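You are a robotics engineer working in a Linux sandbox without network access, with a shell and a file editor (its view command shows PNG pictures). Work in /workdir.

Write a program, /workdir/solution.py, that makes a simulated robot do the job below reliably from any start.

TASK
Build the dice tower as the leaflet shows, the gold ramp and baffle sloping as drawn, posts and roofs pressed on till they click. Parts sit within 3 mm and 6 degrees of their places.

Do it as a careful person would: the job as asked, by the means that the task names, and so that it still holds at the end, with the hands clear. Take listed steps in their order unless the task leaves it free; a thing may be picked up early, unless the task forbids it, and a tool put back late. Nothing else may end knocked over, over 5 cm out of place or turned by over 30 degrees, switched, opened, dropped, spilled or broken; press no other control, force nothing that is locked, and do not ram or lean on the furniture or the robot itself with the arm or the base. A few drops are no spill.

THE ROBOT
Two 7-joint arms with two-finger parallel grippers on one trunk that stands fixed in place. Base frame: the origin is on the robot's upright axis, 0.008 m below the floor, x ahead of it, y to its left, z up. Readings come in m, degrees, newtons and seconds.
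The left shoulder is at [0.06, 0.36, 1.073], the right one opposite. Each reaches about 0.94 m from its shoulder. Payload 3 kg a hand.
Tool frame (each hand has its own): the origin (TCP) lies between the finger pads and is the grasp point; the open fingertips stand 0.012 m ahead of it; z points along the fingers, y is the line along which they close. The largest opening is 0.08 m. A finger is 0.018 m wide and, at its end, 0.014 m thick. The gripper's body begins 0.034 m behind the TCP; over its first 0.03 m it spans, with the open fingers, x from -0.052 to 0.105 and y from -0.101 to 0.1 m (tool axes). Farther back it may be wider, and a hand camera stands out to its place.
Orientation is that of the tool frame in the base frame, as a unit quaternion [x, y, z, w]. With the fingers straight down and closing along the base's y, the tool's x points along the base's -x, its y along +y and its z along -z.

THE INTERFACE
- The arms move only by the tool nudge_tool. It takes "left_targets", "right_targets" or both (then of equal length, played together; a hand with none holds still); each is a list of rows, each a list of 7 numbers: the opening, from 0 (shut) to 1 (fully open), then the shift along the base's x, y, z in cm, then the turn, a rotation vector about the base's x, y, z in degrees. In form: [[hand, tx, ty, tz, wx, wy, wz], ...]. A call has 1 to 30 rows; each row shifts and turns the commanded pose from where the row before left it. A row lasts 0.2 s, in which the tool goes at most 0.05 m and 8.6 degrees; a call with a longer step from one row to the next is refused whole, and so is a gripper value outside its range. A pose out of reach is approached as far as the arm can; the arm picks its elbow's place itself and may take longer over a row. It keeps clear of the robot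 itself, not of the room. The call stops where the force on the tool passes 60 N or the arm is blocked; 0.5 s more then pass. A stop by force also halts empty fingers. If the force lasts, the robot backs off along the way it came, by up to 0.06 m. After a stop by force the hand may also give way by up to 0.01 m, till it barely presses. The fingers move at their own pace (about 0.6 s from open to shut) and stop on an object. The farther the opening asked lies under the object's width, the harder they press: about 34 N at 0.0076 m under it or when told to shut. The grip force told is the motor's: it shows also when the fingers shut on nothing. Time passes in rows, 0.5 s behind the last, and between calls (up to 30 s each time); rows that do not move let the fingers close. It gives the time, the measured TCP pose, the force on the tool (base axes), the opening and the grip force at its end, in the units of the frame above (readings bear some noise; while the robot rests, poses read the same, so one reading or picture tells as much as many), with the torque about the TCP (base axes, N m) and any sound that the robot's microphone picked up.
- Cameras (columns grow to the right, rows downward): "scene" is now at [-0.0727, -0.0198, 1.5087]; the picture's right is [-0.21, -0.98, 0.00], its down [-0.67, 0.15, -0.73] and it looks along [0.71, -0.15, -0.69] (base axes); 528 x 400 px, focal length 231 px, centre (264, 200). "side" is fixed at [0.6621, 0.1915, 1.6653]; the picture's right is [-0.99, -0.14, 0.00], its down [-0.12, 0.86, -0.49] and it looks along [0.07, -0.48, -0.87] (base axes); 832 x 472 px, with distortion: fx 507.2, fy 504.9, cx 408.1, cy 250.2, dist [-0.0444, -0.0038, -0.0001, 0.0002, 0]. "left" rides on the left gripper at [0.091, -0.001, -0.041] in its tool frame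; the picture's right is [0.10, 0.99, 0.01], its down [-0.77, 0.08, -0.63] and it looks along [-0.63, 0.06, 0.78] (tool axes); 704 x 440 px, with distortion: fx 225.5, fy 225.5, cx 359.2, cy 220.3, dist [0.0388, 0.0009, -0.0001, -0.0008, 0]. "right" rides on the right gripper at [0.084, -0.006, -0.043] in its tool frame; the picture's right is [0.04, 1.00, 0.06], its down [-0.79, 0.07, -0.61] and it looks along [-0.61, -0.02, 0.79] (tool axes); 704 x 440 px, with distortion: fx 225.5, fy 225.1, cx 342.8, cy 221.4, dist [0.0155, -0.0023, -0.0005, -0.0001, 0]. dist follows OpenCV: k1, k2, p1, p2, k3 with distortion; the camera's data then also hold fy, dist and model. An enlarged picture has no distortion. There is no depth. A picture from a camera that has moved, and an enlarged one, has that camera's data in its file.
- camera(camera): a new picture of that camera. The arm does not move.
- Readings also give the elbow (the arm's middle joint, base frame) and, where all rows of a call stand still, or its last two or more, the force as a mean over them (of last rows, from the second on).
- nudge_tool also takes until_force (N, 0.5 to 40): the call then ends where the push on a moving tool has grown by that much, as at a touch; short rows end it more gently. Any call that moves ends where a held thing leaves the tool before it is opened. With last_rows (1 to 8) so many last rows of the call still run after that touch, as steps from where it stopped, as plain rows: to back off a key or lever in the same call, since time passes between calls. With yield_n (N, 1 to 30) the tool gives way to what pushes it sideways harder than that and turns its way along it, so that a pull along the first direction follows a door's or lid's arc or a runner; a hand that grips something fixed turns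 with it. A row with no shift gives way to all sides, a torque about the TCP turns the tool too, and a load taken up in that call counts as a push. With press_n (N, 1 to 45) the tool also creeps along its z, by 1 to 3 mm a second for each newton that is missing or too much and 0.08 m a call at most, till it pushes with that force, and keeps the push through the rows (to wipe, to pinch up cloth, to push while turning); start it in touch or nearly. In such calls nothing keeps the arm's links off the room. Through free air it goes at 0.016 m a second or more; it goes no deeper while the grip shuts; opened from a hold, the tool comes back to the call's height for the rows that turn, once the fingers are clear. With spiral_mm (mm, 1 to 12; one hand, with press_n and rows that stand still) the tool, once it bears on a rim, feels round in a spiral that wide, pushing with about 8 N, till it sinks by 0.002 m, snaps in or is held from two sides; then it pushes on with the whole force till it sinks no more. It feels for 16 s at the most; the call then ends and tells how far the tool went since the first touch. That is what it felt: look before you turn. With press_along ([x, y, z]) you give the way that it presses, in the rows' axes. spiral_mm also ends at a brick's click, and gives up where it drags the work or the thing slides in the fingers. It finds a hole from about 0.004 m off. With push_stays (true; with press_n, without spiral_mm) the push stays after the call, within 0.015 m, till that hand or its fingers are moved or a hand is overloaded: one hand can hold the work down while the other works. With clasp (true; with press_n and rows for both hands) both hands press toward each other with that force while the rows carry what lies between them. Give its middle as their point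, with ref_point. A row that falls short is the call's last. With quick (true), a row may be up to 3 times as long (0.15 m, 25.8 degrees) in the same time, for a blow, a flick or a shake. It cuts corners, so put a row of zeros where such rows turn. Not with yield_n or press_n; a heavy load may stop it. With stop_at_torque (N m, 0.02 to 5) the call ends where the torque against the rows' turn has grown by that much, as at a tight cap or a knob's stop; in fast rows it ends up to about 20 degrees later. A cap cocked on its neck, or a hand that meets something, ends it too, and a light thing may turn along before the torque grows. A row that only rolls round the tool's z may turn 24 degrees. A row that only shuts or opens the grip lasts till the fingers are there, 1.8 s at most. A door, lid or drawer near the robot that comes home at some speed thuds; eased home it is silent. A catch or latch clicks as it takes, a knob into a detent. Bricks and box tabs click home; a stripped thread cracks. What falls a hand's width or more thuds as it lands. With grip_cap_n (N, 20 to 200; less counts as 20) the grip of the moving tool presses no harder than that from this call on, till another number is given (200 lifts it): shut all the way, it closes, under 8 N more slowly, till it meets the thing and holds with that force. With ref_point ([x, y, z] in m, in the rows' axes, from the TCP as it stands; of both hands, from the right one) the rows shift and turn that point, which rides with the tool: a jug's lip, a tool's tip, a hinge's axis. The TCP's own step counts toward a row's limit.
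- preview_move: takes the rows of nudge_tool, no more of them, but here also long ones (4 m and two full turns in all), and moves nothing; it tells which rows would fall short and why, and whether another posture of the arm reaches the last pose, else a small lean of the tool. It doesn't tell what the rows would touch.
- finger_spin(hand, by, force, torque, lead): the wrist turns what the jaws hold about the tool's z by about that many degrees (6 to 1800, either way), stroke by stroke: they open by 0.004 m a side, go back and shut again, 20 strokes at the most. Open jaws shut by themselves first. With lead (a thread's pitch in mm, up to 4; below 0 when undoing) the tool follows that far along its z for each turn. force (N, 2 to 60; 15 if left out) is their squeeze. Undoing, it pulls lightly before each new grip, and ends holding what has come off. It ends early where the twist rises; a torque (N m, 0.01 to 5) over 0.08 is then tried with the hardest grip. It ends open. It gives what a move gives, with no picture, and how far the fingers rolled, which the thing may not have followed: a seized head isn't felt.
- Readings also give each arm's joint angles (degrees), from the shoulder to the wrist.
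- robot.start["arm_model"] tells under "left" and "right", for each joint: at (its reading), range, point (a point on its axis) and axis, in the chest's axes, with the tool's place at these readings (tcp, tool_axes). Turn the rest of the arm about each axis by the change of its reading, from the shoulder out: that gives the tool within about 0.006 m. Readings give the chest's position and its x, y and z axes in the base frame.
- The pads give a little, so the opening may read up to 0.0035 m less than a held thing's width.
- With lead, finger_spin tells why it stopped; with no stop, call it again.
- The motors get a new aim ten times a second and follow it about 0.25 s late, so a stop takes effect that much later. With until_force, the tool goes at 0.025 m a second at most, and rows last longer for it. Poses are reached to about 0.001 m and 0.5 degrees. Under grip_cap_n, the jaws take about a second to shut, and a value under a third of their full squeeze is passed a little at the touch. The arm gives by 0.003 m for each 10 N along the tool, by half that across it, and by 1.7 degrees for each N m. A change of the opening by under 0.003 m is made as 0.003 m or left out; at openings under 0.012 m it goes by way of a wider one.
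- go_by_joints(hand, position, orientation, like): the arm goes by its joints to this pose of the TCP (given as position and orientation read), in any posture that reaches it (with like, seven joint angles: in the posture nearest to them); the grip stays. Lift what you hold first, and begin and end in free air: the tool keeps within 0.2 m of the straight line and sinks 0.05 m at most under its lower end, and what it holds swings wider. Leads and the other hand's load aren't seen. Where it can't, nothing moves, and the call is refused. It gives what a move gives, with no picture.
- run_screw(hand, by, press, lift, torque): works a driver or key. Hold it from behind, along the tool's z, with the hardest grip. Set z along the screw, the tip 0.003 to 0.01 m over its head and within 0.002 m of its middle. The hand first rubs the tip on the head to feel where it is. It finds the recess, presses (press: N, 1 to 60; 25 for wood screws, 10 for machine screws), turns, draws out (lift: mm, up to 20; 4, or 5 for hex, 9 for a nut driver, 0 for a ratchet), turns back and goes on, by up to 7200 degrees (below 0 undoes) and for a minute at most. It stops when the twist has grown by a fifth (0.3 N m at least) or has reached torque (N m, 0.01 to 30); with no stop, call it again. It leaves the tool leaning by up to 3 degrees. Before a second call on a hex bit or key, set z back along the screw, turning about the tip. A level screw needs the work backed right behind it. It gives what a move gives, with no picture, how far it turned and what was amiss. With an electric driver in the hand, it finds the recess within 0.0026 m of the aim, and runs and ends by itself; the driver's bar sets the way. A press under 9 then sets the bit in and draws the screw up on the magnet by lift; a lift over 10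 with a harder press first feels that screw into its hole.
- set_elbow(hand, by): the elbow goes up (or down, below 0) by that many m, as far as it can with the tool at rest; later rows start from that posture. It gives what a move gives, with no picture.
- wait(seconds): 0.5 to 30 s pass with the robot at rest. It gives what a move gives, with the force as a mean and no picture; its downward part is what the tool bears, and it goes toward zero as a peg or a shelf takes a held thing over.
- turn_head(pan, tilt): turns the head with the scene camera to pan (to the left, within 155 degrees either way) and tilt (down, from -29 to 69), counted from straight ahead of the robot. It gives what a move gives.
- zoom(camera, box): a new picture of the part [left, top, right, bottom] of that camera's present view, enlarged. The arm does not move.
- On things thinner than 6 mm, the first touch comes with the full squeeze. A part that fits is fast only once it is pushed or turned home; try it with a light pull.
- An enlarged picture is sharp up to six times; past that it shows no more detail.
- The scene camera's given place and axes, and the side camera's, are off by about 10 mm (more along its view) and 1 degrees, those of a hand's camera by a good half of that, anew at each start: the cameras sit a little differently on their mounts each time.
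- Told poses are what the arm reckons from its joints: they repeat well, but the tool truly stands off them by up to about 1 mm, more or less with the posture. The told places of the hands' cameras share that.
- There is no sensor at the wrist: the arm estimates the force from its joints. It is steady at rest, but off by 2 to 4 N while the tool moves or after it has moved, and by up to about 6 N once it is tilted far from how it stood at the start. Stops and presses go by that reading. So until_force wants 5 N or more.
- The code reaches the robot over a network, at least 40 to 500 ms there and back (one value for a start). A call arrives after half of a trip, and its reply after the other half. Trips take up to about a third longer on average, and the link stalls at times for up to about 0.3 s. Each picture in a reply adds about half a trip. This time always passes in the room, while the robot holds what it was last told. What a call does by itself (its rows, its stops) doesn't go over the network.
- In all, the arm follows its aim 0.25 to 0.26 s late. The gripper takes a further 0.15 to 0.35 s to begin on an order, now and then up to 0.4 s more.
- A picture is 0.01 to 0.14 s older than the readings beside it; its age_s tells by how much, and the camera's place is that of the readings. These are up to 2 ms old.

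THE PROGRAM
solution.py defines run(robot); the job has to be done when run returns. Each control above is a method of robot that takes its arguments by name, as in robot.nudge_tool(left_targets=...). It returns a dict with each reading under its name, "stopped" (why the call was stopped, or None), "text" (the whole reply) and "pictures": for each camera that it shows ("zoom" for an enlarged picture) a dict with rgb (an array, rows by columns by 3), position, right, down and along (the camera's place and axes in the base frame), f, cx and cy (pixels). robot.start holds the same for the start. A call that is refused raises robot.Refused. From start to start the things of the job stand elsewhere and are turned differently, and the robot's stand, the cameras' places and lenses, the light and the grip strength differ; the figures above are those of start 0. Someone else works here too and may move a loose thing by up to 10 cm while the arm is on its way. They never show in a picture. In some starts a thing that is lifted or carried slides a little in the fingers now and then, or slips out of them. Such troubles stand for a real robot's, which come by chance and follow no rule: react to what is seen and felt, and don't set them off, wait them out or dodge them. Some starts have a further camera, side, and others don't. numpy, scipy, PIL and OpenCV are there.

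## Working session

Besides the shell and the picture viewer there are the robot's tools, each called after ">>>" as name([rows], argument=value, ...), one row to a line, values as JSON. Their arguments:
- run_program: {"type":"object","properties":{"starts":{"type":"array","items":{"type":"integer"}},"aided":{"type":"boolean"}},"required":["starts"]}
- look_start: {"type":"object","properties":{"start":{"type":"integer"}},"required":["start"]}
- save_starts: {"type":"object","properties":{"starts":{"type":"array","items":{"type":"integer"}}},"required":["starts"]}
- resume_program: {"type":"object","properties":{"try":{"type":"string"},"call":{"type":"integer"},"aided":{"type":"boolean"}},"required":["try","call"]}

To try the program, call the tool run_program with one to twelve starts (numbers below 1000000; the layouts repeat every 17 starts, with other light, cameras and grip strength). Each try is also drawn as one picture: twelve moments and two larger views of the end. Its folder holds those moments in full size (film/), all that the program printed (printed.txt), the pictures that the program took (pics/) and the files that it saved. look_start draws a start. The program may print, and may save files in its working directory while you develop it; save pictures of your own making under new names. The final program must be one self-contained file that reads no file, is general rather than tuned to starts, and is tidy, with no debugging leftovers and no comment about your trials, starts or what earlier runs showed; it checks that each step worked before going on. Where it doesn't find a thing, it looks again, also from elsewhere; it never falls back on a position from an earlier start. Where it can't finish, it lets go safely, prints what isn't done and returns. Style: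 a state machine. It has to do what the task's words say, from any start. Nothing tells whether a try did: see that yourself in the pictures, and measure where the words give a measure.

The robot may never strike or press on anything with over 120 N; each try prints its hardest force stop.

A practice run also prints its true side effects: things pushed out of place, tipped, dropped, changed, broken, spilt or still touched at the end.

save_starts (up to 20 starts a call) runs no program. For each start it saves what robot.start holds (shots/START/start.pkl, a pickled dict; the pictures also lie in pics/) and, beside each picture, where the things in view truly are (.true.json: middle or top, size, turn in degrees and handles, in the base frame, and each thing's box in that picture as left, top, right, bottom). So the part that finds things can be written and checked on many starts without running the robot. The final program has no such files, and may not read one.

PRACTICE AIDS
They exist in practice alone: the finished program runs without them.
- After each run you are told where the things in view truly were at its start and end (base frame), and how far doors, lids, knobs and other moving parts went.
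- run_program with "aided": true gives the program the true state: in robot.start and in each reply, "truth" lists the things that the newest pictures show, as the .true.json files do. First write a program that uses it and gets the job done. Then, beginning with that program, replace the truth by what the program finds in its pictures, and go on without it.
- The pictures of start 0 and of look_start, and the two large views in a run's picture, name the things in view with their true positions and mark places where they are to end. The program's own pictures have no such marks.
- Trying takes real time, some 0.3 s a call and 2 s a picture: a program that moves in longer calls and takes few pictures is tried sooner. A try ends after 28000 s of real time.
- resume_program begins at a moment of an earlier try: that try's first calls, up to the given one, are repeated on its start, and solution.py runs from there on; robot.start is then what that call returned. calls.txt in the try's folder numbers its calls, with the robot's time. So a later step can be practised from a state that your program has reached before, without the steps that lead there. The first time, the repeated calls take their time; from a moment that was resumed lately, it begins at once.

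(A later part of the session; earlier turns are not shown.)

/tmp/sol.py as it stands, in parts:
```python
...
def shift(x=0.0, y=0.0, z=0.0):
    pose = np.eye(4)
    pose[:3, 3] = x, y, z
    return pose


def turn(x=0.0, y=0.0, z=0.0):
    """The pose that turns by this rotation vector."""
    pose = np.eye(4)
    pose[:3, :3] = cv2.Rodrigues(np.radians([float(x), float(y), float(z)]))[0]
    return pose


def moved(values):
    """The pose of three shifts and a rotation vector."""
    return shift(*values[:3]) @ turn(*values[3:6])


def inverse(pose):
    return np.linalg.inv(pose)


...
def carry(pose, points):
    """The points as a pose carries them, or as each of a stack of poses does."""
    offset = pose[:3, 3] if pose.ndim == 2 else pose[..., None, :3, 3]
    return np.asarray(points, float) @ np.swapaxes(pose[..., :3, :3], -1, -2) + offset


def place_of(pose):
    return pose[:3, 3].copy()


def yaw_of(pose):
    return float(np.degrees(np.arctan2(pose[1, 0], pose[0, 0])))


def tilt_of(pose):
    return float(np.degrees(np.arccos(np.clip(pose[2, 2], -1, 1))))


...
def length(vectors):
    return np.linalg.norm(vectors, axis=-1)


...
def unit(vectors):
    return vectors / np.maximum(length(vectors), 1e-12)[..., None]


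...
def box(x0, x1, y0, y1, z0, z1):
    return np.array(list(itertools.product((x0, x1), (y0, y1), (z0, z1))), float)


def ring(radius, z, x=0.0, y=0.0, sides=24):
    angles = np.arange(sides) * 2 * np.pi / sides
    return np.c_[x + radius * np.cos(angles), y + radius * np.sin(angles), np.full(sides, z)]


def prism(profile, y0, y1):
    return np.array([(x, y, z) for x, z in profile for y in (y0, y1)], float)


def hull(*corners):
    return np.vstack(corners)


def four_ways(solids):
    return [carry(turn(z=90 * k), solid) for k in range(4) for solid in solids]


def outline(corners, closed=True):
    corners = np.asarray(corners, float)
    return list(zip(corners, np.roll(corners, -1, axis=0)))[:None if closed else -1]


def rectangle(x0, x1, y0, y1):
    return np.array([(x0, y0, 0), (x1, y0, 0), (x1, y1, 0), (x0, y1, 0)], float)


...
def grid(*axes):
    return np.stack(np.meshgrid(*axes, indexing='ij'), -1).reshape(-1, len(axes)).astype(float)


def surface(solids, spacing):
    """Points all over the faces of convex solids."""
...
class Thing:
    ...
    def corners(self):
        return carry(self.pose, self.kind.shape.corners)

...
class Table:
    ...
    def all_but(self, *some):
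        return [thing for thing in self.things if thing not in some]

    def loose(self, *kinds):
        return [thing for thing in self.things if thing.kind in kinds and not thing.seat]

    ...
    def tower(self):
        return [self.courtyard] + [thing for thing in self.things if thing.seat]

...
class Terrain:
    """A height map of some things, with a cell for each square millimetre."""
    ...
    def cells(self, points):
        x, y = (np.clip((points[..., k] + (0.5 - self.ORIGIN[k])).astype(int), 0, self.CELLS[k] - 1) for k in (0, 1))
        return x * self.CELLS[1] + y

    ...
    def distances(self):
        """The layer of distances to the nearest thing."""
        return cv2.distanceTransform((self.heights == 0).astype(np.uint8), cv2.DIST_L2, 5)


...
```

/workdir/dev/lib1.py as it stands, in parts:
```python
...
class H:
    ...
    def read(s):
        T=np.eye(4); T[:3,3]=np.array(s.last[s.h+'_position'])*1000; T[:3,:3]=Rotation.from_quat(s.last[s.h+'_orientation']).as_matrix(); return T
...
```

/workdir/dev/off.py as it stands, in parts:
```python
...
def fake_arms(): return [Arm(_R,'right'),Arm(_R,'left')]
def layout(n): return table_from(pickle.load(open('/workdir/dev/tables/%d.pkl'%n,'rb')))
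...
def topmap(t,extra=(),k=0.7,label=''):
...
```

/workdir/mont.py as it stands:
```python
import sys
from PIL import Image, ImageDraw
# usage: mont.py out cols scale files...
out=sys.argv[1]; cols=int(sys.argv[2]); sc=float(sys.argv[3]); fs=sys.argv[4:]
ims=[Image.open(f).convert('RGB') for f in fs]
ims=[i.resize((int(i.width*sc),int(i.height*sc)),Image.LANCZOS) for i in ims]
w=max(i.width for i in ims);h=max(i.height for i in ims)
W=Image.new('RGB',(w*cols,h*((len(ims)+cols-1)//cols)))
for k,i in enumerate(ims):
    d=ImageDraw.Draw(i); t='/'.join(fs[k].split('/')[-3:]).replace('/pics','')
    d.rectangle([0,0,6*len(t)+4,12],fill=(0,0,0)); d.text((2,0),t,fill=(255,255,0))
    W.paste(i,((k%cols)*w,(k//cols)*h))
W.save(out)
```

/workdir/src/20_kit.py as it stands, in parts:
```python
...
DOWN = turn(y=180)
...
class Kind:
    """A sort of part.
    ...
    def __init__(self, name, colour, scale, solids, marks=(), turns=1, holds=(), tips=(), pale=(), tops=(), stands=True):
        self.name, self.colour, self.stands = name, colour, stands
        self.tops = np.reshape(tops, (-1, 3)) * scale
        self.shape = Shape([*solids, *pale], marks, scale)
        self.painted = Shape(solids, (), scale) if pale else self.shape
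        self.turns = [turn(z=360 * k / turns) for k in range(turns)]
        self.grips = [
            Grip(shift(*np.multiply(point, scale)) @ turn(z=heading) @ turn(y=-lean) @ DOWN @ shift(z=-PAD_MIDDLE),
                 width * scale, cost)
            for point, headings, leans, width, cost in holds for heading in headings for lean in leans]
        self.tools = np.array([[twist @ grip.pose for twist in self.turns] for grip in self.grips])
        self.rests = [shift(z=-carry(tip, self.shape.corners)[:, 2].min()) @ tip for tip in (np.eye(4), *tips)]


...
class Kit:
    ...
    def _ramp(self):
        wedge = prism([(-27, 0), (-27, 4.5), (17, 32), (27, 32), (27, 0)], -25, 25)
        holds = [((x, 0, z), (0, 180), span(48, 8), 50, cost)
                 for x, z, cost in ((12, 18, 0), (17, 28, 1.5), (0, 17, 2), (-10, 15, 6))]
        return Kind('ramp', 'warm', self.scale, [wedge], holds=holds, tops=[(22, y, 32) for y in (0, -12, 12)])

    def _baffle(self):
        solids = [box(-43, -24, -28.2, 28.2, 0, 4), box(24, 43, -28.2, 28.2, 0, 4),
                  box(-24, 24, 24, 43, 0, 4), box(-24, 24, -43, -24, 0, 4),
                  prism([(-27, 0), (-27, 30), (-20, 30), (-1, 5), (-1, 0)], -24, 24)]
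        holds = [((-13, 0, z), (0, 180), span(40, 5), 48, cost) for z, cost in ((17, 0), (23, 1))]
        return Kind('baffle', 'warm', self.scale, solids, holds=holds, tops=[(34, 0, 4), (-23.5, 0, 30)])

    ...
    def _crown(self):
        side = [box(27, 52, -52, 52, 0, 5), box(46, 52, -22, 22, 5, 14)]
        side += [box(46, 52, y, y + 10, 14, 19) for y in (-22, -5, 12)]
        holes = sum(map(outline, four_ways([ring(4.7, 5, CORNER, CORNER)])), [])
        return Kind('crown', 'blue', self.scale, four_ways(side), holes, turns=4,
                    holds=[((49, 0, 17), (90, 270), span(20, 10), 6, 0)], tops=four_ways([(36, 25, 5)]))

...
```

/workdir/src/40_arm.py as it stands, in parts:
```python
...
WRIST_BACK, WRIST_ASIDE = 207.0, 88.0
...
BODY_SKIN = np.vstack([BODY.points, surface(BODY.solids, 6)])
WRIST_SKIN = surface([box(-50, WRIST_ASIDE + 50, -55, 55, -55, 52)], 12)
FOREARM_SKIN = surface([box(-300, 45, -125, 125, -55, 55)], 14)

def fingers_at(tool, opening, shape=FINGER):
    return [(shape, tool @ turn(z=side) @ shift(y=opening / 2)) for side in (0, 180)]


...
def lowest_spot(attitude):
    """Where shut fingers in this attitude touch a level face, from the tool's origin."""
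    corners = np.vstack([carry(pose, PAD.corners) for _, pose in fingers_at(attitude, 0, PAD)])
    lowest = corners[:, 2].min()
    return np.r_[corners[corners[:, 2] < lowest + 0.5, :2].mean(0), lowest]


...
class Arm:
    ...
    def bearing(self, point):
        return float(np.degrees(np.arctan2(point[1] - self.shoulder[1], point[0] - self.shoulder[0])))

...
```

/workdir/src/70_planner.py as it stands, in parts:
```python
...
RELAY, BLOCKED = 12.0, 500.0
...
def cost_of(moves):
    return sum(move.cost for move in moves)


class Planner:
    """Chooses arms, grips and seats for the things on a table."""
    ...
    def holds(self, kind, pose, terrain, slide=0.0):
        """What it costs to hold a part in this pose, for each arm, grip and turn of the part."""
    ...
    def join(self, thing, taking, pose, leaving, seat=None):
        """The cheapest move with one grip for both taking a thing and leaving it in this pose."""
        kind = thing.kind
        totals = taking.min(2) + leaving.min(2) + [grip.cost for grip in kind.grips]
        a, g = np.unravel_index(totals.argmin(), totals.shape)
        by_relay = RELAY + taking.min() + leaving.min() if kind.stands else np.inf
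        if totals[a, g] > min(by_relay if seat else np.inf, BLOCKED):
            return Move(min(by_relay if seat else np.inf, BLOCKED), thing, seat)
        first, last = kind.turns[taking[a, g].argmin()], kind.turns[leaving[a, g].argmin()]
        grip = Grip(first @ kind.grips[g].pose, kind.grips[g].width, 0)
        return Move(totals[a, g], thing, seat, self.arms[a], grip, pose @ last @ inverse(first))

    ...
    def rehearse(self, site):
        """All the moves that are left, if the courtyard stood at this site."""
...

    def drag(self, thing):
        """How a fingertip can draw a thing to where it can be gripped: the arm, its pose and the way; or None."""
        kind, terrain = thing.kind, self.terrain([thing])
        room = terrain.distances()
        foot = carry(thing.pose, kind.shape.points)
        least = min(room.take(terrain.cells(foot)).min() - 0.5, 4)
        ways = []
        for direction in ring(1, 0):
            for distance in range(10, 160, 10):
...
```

```bash
cd /workdir && python3 - <<'EOF'
p='src/40_arm.py'; s=open(p).read()
s=s.replace(s[s.index('WRIST_SKIN = '):s.index('\n\ndef fingers_at')],'''ROUND_HINGE = ring(54, 0)[:, :2]
WRIST_SKIN = surface([hull(box(-48, 0, -52, 52, -82, 52), prism(ROUND_HINGE + [WRIST_ASIDE, 0], -56, 56))], 12)
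FOREARM_SKIN = surface([hull(prism(ROUND_HINGE, -125, 125), box(-300, -300, -58, 58, -58, 58))], 14)
''')
open(p,'w').write(s)
p='src/20_kit.py'; s=open(p).read()
s=s.replace("self.tops = np.reshape(tops, (-1, 3)) * scale","self.tops = [(np.multiply(point, scale), cost) for point, cost in tops]")
s=s.replace("        return Kind('ramp', 'warm', self.scale, [wedge], holds=holds, tops=[(22, y, 32) for y in (0, -12, 12)])",
"        tops = [((22, 0, 32), 0), ((20, -17, 32), 5), ((20, 17, 32), 5)]\n        return Kind('ramp', 'warm', self.scale, [wedge], holds=holds, tops=tops)")
s=s.replace("tops=[(34, 0, 4), (-23.5, 0, 30)]","tops=[((34, 0, 4), 0), ((-23.5, 0, 30), 2)]")
s=s.replace(", tops=four_ways([(36, 25, 5)])",",\n                    tops=[(point, 0) for point in four_ways([(33, 0, 5)])]")
open(p,'w').write(s)
p='src/70_planner.py'; s=open(p).read()
s=s.replace("RELAY + taking.min() + leaving.min()","RELAY + min(taking.min(), 25) + leaving.min()")
s=s[:s.index('    def drag(')]+'''    def ease(self, kind, pose, terrain):
        return (self.holds(kind, pose, terrain).min(2) + [grip.cost for grip in kind.grips]).min()

    def ways_out(self, thing, terrain):
        """Straight, free ways over the table, each with what it costs to go it and to grip the thing there."""
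        room = terrain.distances()
        foot = carry(thing.pose, thing.kind.shape.points)
        least = np.clip(room.take(terrain.cells(foot)).min() - 0.5, 0, 4)
        for direction in ring(1, 0, sides=18):
            for distance in range(10, 160, 10):
                if room.take(terrain.cells(foot + direction * distance)).min() <= least:
                    break
                if distance % 20 == 0:
                    cost = self.ease(thing.kind, shift(*direction * distance) @ thing.pose, terrain)
                    yield cost + distance / 30, direction * distance
                    if cost < 1:
                        break

    def drag(self, thing):
        """How a fingertip can draw a thing to where it is easier to grip: the arm, its pose and the way; or None."""
        kind, terrain = thing.kind, self.terrain([thing])
        if not kind.tops or tilt_of(thing.pose) > 5:
            return None
        now = self.ease(kind, thing.pose, terrain)
        ways = sorted((entry for entry in self.ways_out(thing, terrain) if entry[0] < now - 3), key=lambda entry: entry[0])
        best = (np.inf, None)
        for arm, (top, risk) in itertools.product(self.arms, kind.tops):
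            attitudes = [turn(z=arm.bearing(thing.middle) + aside) @ turn(y=-lean) @ turn(z=heading) @ DOWN
                         for aside in span(24, 12) for lean in range(0, 51, 10) for heading in range(0, 360, 30)]
            tools = np.array([shift(*carry(thing.pose, top) - lowest_spot(each)) @ each for each in attitudes])
            alone = Planner([arm], self.table)
            tools = tools[alone.efforts(tools, 0, terrain, 120)[0] < np.inf]
            for cost, way in ways:
                borne_at = top + 0.7 * top[2] * unit(way) @ thing.pose[:3, :3]
                if cost + risk < best[0] and len(tools) and (abs(borne_at) < kind.shape.corners.max(0))[:2].all():
                    efforts = np.max([alone.efforts(shift(*way * share) @ tools, 0, terrain, 120)[0]
                                      for share in np.linspace(0, 1, int(length(way) / 10) + 1)], axis=0)
                    if cost + risk + efforts.min() < best[0]:
                        best = (cost + risk + efforts.min(), (arm, tools[efforts.argmin()], way))
        return best[1]

    def blockers(self, thing):
        """The fewest loose neighbours that have to go before a thing can be gripped."""
        def free_without(gone):
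            return self.ease(thing.kind, thing.pose, self.terrain([thing, *gone])) < np.inf

        gone = [other for other in self.table.all_but(thing, *self.table.tower) if other.kind.grips and other.kind.stands]
        if not free_without(gone):
            return []
        for other in sorted(gone, key=lambda other: -length(other.middle - thing.middle)):
            if free_without([each for each in gone if each is not other]):
                gone.remove(other)
        return gone


class Sites:
    """The poses to which the courtyard can be slid, on a lattice of turns and shifts, with the cost of each way."""
    AXES = span(120, 7.5), span(300, 10), span(400, 10)
    STEPS = length(grid(span(12, 12), span(10, 10), span(10, 10))).reshape(3, 3, 3)

    def __init__(self, planner):
        self.planner, self.table = planner, planner.table
        table, shape = self.table, self.table.kit.courtyard.shape
        middle = table.courtyard.middle
        self.turned = np.array([shift(*middle) @ turn(z=yaw) @ shift(*-middle) @ table.courtyard.pose
                                for yaw in self.AXES[0]])
        self.shifts = carry(turn(z=yaw_of(table.front)), grid(*self.AXES[1:], [0]))
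        (x0, y0, _), (x1, y1, _) = shape.corners.min(0), shape.corners.max(0)
        self.rim = np.vstack([np.linspace(a, b, 20) for a, b in outline(rectangle(x0, x1, y0, y1))])
        self.movable = [thing for thing in table.loose(table.kit.roof)
                        if planner.ease(thing.kind, thing.pose, planner.terrain([thing])) < 8]
        self.toll = self._tolls()
        self.way = self._ways()

    def _lattice(self, values):
        return np.reshape(values, [len(axis) for axis in self.AXES])

    def _tolls(self):
        """What it costs to pass each pose, for want of room or for things that would have to be moved."""
        fixed = self.planner.terrain(self.table.tower + self.movable)
        rooms = fixed.distances(), Terrain(self.movable, self.table.level).distances()
        tolls = []
        for pose in self.turned:
            points = carry(pose, self.rim) + self.shifts[:, None]
            room, spare = (layer.take(fixed.cells(points)).min(1) for layer in rooms)
            room = np.minimum(room, carry(inverse(self.table.front), points)[..., 0].min(1) + 4)
            tolls.append(np.where(room < 2, np.inf, np.maximum(12 - room, 0) ** 2) + 60 * (spare < 10))
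        return self._lattice(tolls)

    def _ways(self):
        way = np.full(self.toll.shape, np.inf)
        way[tuple(len(axis) // 2 for axis in self.AXES)] = 0
        for _ in range(70):
            way = np.minimum(way, ndimage.grey_erosion(way, structure=-self.STEPS) + self.toll)
        return way

    def pose(self, node):
        return shift(*self.shifts[node[1] * len(self.AXES[2]) + node[2]]) @ self.turned[node[0]]

    def path(self, node):
        """The poses from where the courtyard is to this node."""
        nodes, padded = [tuple(node)], np.pad(self.way, 1, constant_values=np.inf)
        while self.way[nodes[-1]] > 0:
            around = padded[tuple(slice(k, k + 3) for k in nodes[-1])] + np.where(self.STEPS, self.STEPS, np.inf)
            nodes.append(tuple(np.add(nodes[-1], np.unravel_index(around.argmin(), around.shape)) - 1))
        return [self.pose(node) for node in reversed(nodes)]

    def in_the_way(self, path):
        rim = carry(np.array(path), self.rim)[..., :2]
        return [thing for thing in self.movable if len(path) > 1 and
                length(rim - thing.middle[:2]).min() < min(19, length(rim[0] - thing.middle[:2]).min() - 1)]

    def promising(self, count):
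        """Nodes well apart from each other, chosen by how well the arms reach the parts and the tower."""
        table = self.table
        shoulders = np.array([arm.shoulder[:2] for arm in self.planner.arms])
        towers = (self.turned[:, None, :3, 3] + self.shifts).reshape(-1, 3)
        at_tower = (np.maximum(length(towers[:, None, :2] - shoulders) - 660, 0) / 70) ** 3
        guess = self.way.ravel() / 250
        for thing in table.all_but(*table.tower):
            if thing.kind.grips:
                at_part = (np.maximum(length(thing.middle[:2] - shoulders) - 760, 0) / 45) ** 3
                limit = RELAY if thing.kind.stands else BLOCKED
                guess = guess + (np.minimum(at_part - at_part.min(), limit) + at_tower).min(1)
        posts = Terrain(table.loose(table.kit.post), table.level)
        guess += np.maximum(120 - posts.distances().take(posts.cells(towers)), 0) / 8
        places = grid(*self.AXES) * [1.5, 1, 1]
        nodes = []
        while len(nodes) < count and guess.min() < np.inf:
            nodes.append(np.unravel_index(guess.argmin(), self.way.shape))
            guess[length(places - places[guess.argmin()]) < 38] = np.inf
        return nodes

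    def best_path(self):
        """The way to the site at which the rest of the job is easiest; it may be to stay."""
        here = np.unravel_index(self.way.argmin(), self.way.shape)
        return self.path(min([here] + self.promising(9), key=lambda node: (
            cost_of(self.planner.rehearse(self.pose(node))) + self.way[node] / 250 + 3 * (node != here))))
'''
open(p,'w').write(s)
EOF
cat > dev/t_site.py <<'EOF'
exec(open('/workdir/dev/off.py').read())
arms=fake_arms()
_r=Planner.rehearse
def reh(self,p):
    m=_r(self,p); acc.append(round(cost_of(m))); return m
Planner.rehearse=reh
for n in map(int,sys.argv[1:]):
    t=layout(n); P=Planner(arms,t); t0=time.time(); S=Sites(P); t1=time.time(); acc=[]; path=S.best_path(); t2=time.time()
    mv=_r(P,path[-1]); x=t.loose(t.kit.ramp)[0]; extra=''
    if P.ease(x.kind,x.pose,P.terrain([x]))>7:
        d=P.drag(x); extra='drag %s %s'%(d[0].side,d[2].round()) if d else 'blockers %s'%[b.kind.name for b in P.blockers(x)]
    print(n,acc,'path',len(path),'roofs',len(S.in_the_way(path)),'r',[round(length((place_of(path[-1])-a.shoulder)[:2])) for a in arms],'%.0fs %.0fs'%(t1-t0,t2-t1),extra,'\n   ',' '.join(map(say,mv)),flush=True)
    Image.fromarray(topmap(t,[(p,(255,170,170)) for p in path[::3]]+[(path[-1],(200,0,0))],.5,str(n))).save('/tmp/site%02d.png'%n)
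EOF
(python3 dev/t_site.py 0 1 2 3 4 5 > /tmp/o1 2>&1 & python3 dev/t_site.py 6 7 8 9 10 11 12 > /tmp/o2 2>&1; wait); cat /tmp/o1 /tmp/o2; python3 mont.py v/a.png 3 1 /tmp/site*.png
```

```text
0 [524, 25, 26, 29, 35, 30, 29, 27, 25, 34] path 9 roofs 0 r [664, 963] 1s 27s  
    ra:R-16/5 po:R+0/0 po:R+0/0 po:R+0/0 po:R+5/0 ga:R+0/0 pl:R+0/0 pl:R+0/0 pl:Re-15/5 ba:R-5/3 wi:R+0/0 wi:R+0/0 wi:R+0/0 wi:R+10/1 cr:R+0/0 ro:R+0/0 ro:R+0/0 ro:R+0/0 ro:R-36/10
1 [1078, 22, 22, 25, 21, 24, 25, 24, 31, 32] path 20 roofs 0 r [653, 658] 1s 40s  
    ra:L-16/3 po:L+0/0 po:L+0/0 po:L+5/0 po:L+15/2 ga:L+0/0 pl:L+0/0 pl:R+0/0 pl:R+0/0 ba:L+5/3 wi:L+0/0 wi:R+0/0 wi:L+10/1 wi:Re+10/3 cr:R+0/0 ro:R+0/0 ro:R+0/0 ro:R+0/0 ro:R-24/8
2 [1094, 57, 26, 61, 66, 66, 94, 130, 129, 130] path 16 roofs 0 r [686, 634] 1s 41s  
    ra:L+0/0 po:L+0/0 po:L+0/0 po:L+0/0 po:L+5/0 ga:R+0/1 pl:L+0/0 pl:L+0/0 pl:Re-25/8 ba:L-5/3 wi:L+0/0 wi:L+0/0 wi:R+0/0 wi:Re+15/3 cr:R+0/0 ro:R+0/0 ro:R+0/0 ro:R+12/1 ro:R-36/9
3 [1554, 532, 24, 61, 56, 44, 70, 97, 74, 98] path 26 roofs 1 r [630, 706] 1s 41s  
    ra:L+0/4 po:R+0/0 po:R+5/0 po:R+10/1 po:R+20/3 ga:Le+15/5 pl:L+0/0 pl:R+0/0 pl:L+0/1 ba:L-5/2 wi:R+0/0 wi:R+0/0 wi:R+0/1 wi:Le+25/6 cr:R+0/0 ro:R+0/0 ro:R+0/0 ro:R+0/0 ro:R+0/0
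4 [82, 90, 157, 92, 60, 127, 128, 127, 89, 137] path 4 roofs 1 r [668, 971] 1s 27s blockers [] 
    ra:relay37 po:R+0/0 po:R+0/0 po:R+0/0 po:R+0/0 ga:R+10/2 pl:R+0/0 pl:R+0/0 pl:R+0/0 ba:R-5/4 wi:R+0/0 wi:R+0/0 wi:R+0/0 wi:R+0/0 cr:R+0/0 ro:R+0/0 ro:R+0/0 ro:R-24/7 ro:R+0/8
5 [47, 532, 527, 528, 527, 49, 47, 39, 41, 36] path 18 roofs 0 r [590, 739] 1s 41s drag left [-40.  69.   0.] 
    ra:relay18 po:R+0/0 po:R+0/0 po:R+5/0 po:R+10/1 ga:R+0/0 pl:R+0/0 pl:R+0/0 pl:R+0/1 ba:L+5/3 wi:R+0/0 wi:R+0/0 wi:R+20/4 wi:Re+25/7 cr:R+0/0 ro:R+0/0 ro:R+0/0 ro:R+0/0 ro:R+0/1
6 [83, 555, 555, 555, 554, 591, 553, 556, 96, 59] path 22 roofs 1 r [608, 716] 1s 40s drag left [-10.  59.   0.] 
    ra:relay37 po:R+0/0 po:R+0/0 po:R+10/1 po:R+15/2 ga:Le+15/5 pl:R+0/0 pl:R+0/0 pl:R+0/0 ba:L-5/2 wi:R+0/0 wi:L+0/0 wi:L+10/1 wi:Le+30/8 cr:R+0/0 ro:R+0/0 ro:R+0/0 ro:R+12/1 ro:R+12/2
7 [46, 47, 84, 83, 85, 83, 45, 83, 127, 83] path 1 roofs 0 r [650, 930] 1s 32s drag right [-50.  87.   0.] 
    ra:relay37 po:R+0/0 po:R+0/0 po:R+0/0 po:R+0/0 ga:R+0/0 pl:R+0/0 pl:R+0/1 pl:R+10/3 ba:R-10/3 wi:R+0/0 wi:R+0/0 wi:R+0/0 wi:R+0/0 cr:R+0/0 ro:R+0/0 ro:R+0/0 ro:R+12/1 ro:R-12/1
8 [64, 41, 35, 41, 41, 41, 35, 37, 32, 35] path 26 roofs 0 r [632, 664] 1s 43s drag left [-56.  21.   0.] 
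    ra:L-40/17 po:R+0/0 po:R+0/0 po:R+5/0 po:R+15/2 ga:R+0/0 pl:L+0/0 pl:R+0/0 pl:L+0/0 ba:L-5/2 wi:R+0/0 wi:R+0/0 wi:L+10/2 wi:Le+15/5 cr:R+0/1 ro:R+0/0 ro:R+0/0 ro:R+0/0 ro:R+12/3
9 [584, 19, 58, 20, 22, 39, 27, 26, 25, 33] path 20 roofs 0 r [611, 705] 1s 41s  
    ra:L+8/1 po:R+0/0 po:R+5/0 po:R+15/1 po:R+25/4 ga:R+0/0 pl:L+0/0 pl:L+0/1 pl:Le-15/5 ba:L-5/2 wi:L+0/0 wi:R+0/0 wi:R+0/0 wi:R+0/1 cr:R+0/0 ro:R+0/0 ro:R+0/0 ro:R+0/0 ro:R-24/4
10 [539, 50, 50, 51, 50, 52, 52, 58, 53, 56] path 14 roofs 0 r [646, 683] 1s 40s drag left [-61.  51.   0.] 
    ra:relay37 po:L+0/0 po:L+0/0 po:L+10/1 po:L+15/2 ga:L+0/0 pl:L+0/0 pl:R+0/0 pl:L+0/2 ba:L-5/2 wi:R+0/0 wi:L+0/0 wi:R+0/1 wi:Re+15/3 cr:R+0/0 ro:R+0/0 ro:R+0/0 ro:R+0/0 ro:R+12/1
11 [586, 55, 57, 55, 24, 28, 30, 24, 27, 30] path 28 roofs 1 r [685, 636] 1s 42s  
    ra:R-16/3 po:R+0/0 po:L+5/0 po:L-15/2 po:L+25/4 ga:R+0/2 pl:Le+0/3 pl:Le+0/3 pl:L+0/1 ba:L-5/2 wi:R+0/0 wi:R+0/0 wi:R+0/0 wi:Le+15/3 cr:R+0/0 ro:R+0/0 ro:L+0/0 ro:R+0/0 ro:R+0/0
12 [1138, 65, 64, 65, 60, 60, 70, 57, 57, 70] path 24 roofs 0 r [607, 722] 1s 39s drag left [-61.  51.   0.] 
    ra:relay37 po:R+0/0 po:R+5/0 po:R+10/1 po:R+20/3 ga:R+0/0 pl:L+0/0 pl:L+0/0 pl:R+0/1 ba:L-5/2 wi:R+0/0 wi:R+0/0 wi:L+10/2 wi:Le+20/5 cr:R+0/0 ro:R+0/0 ro:R+0/0 ro:R+0/0 ro:R-24/6
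```

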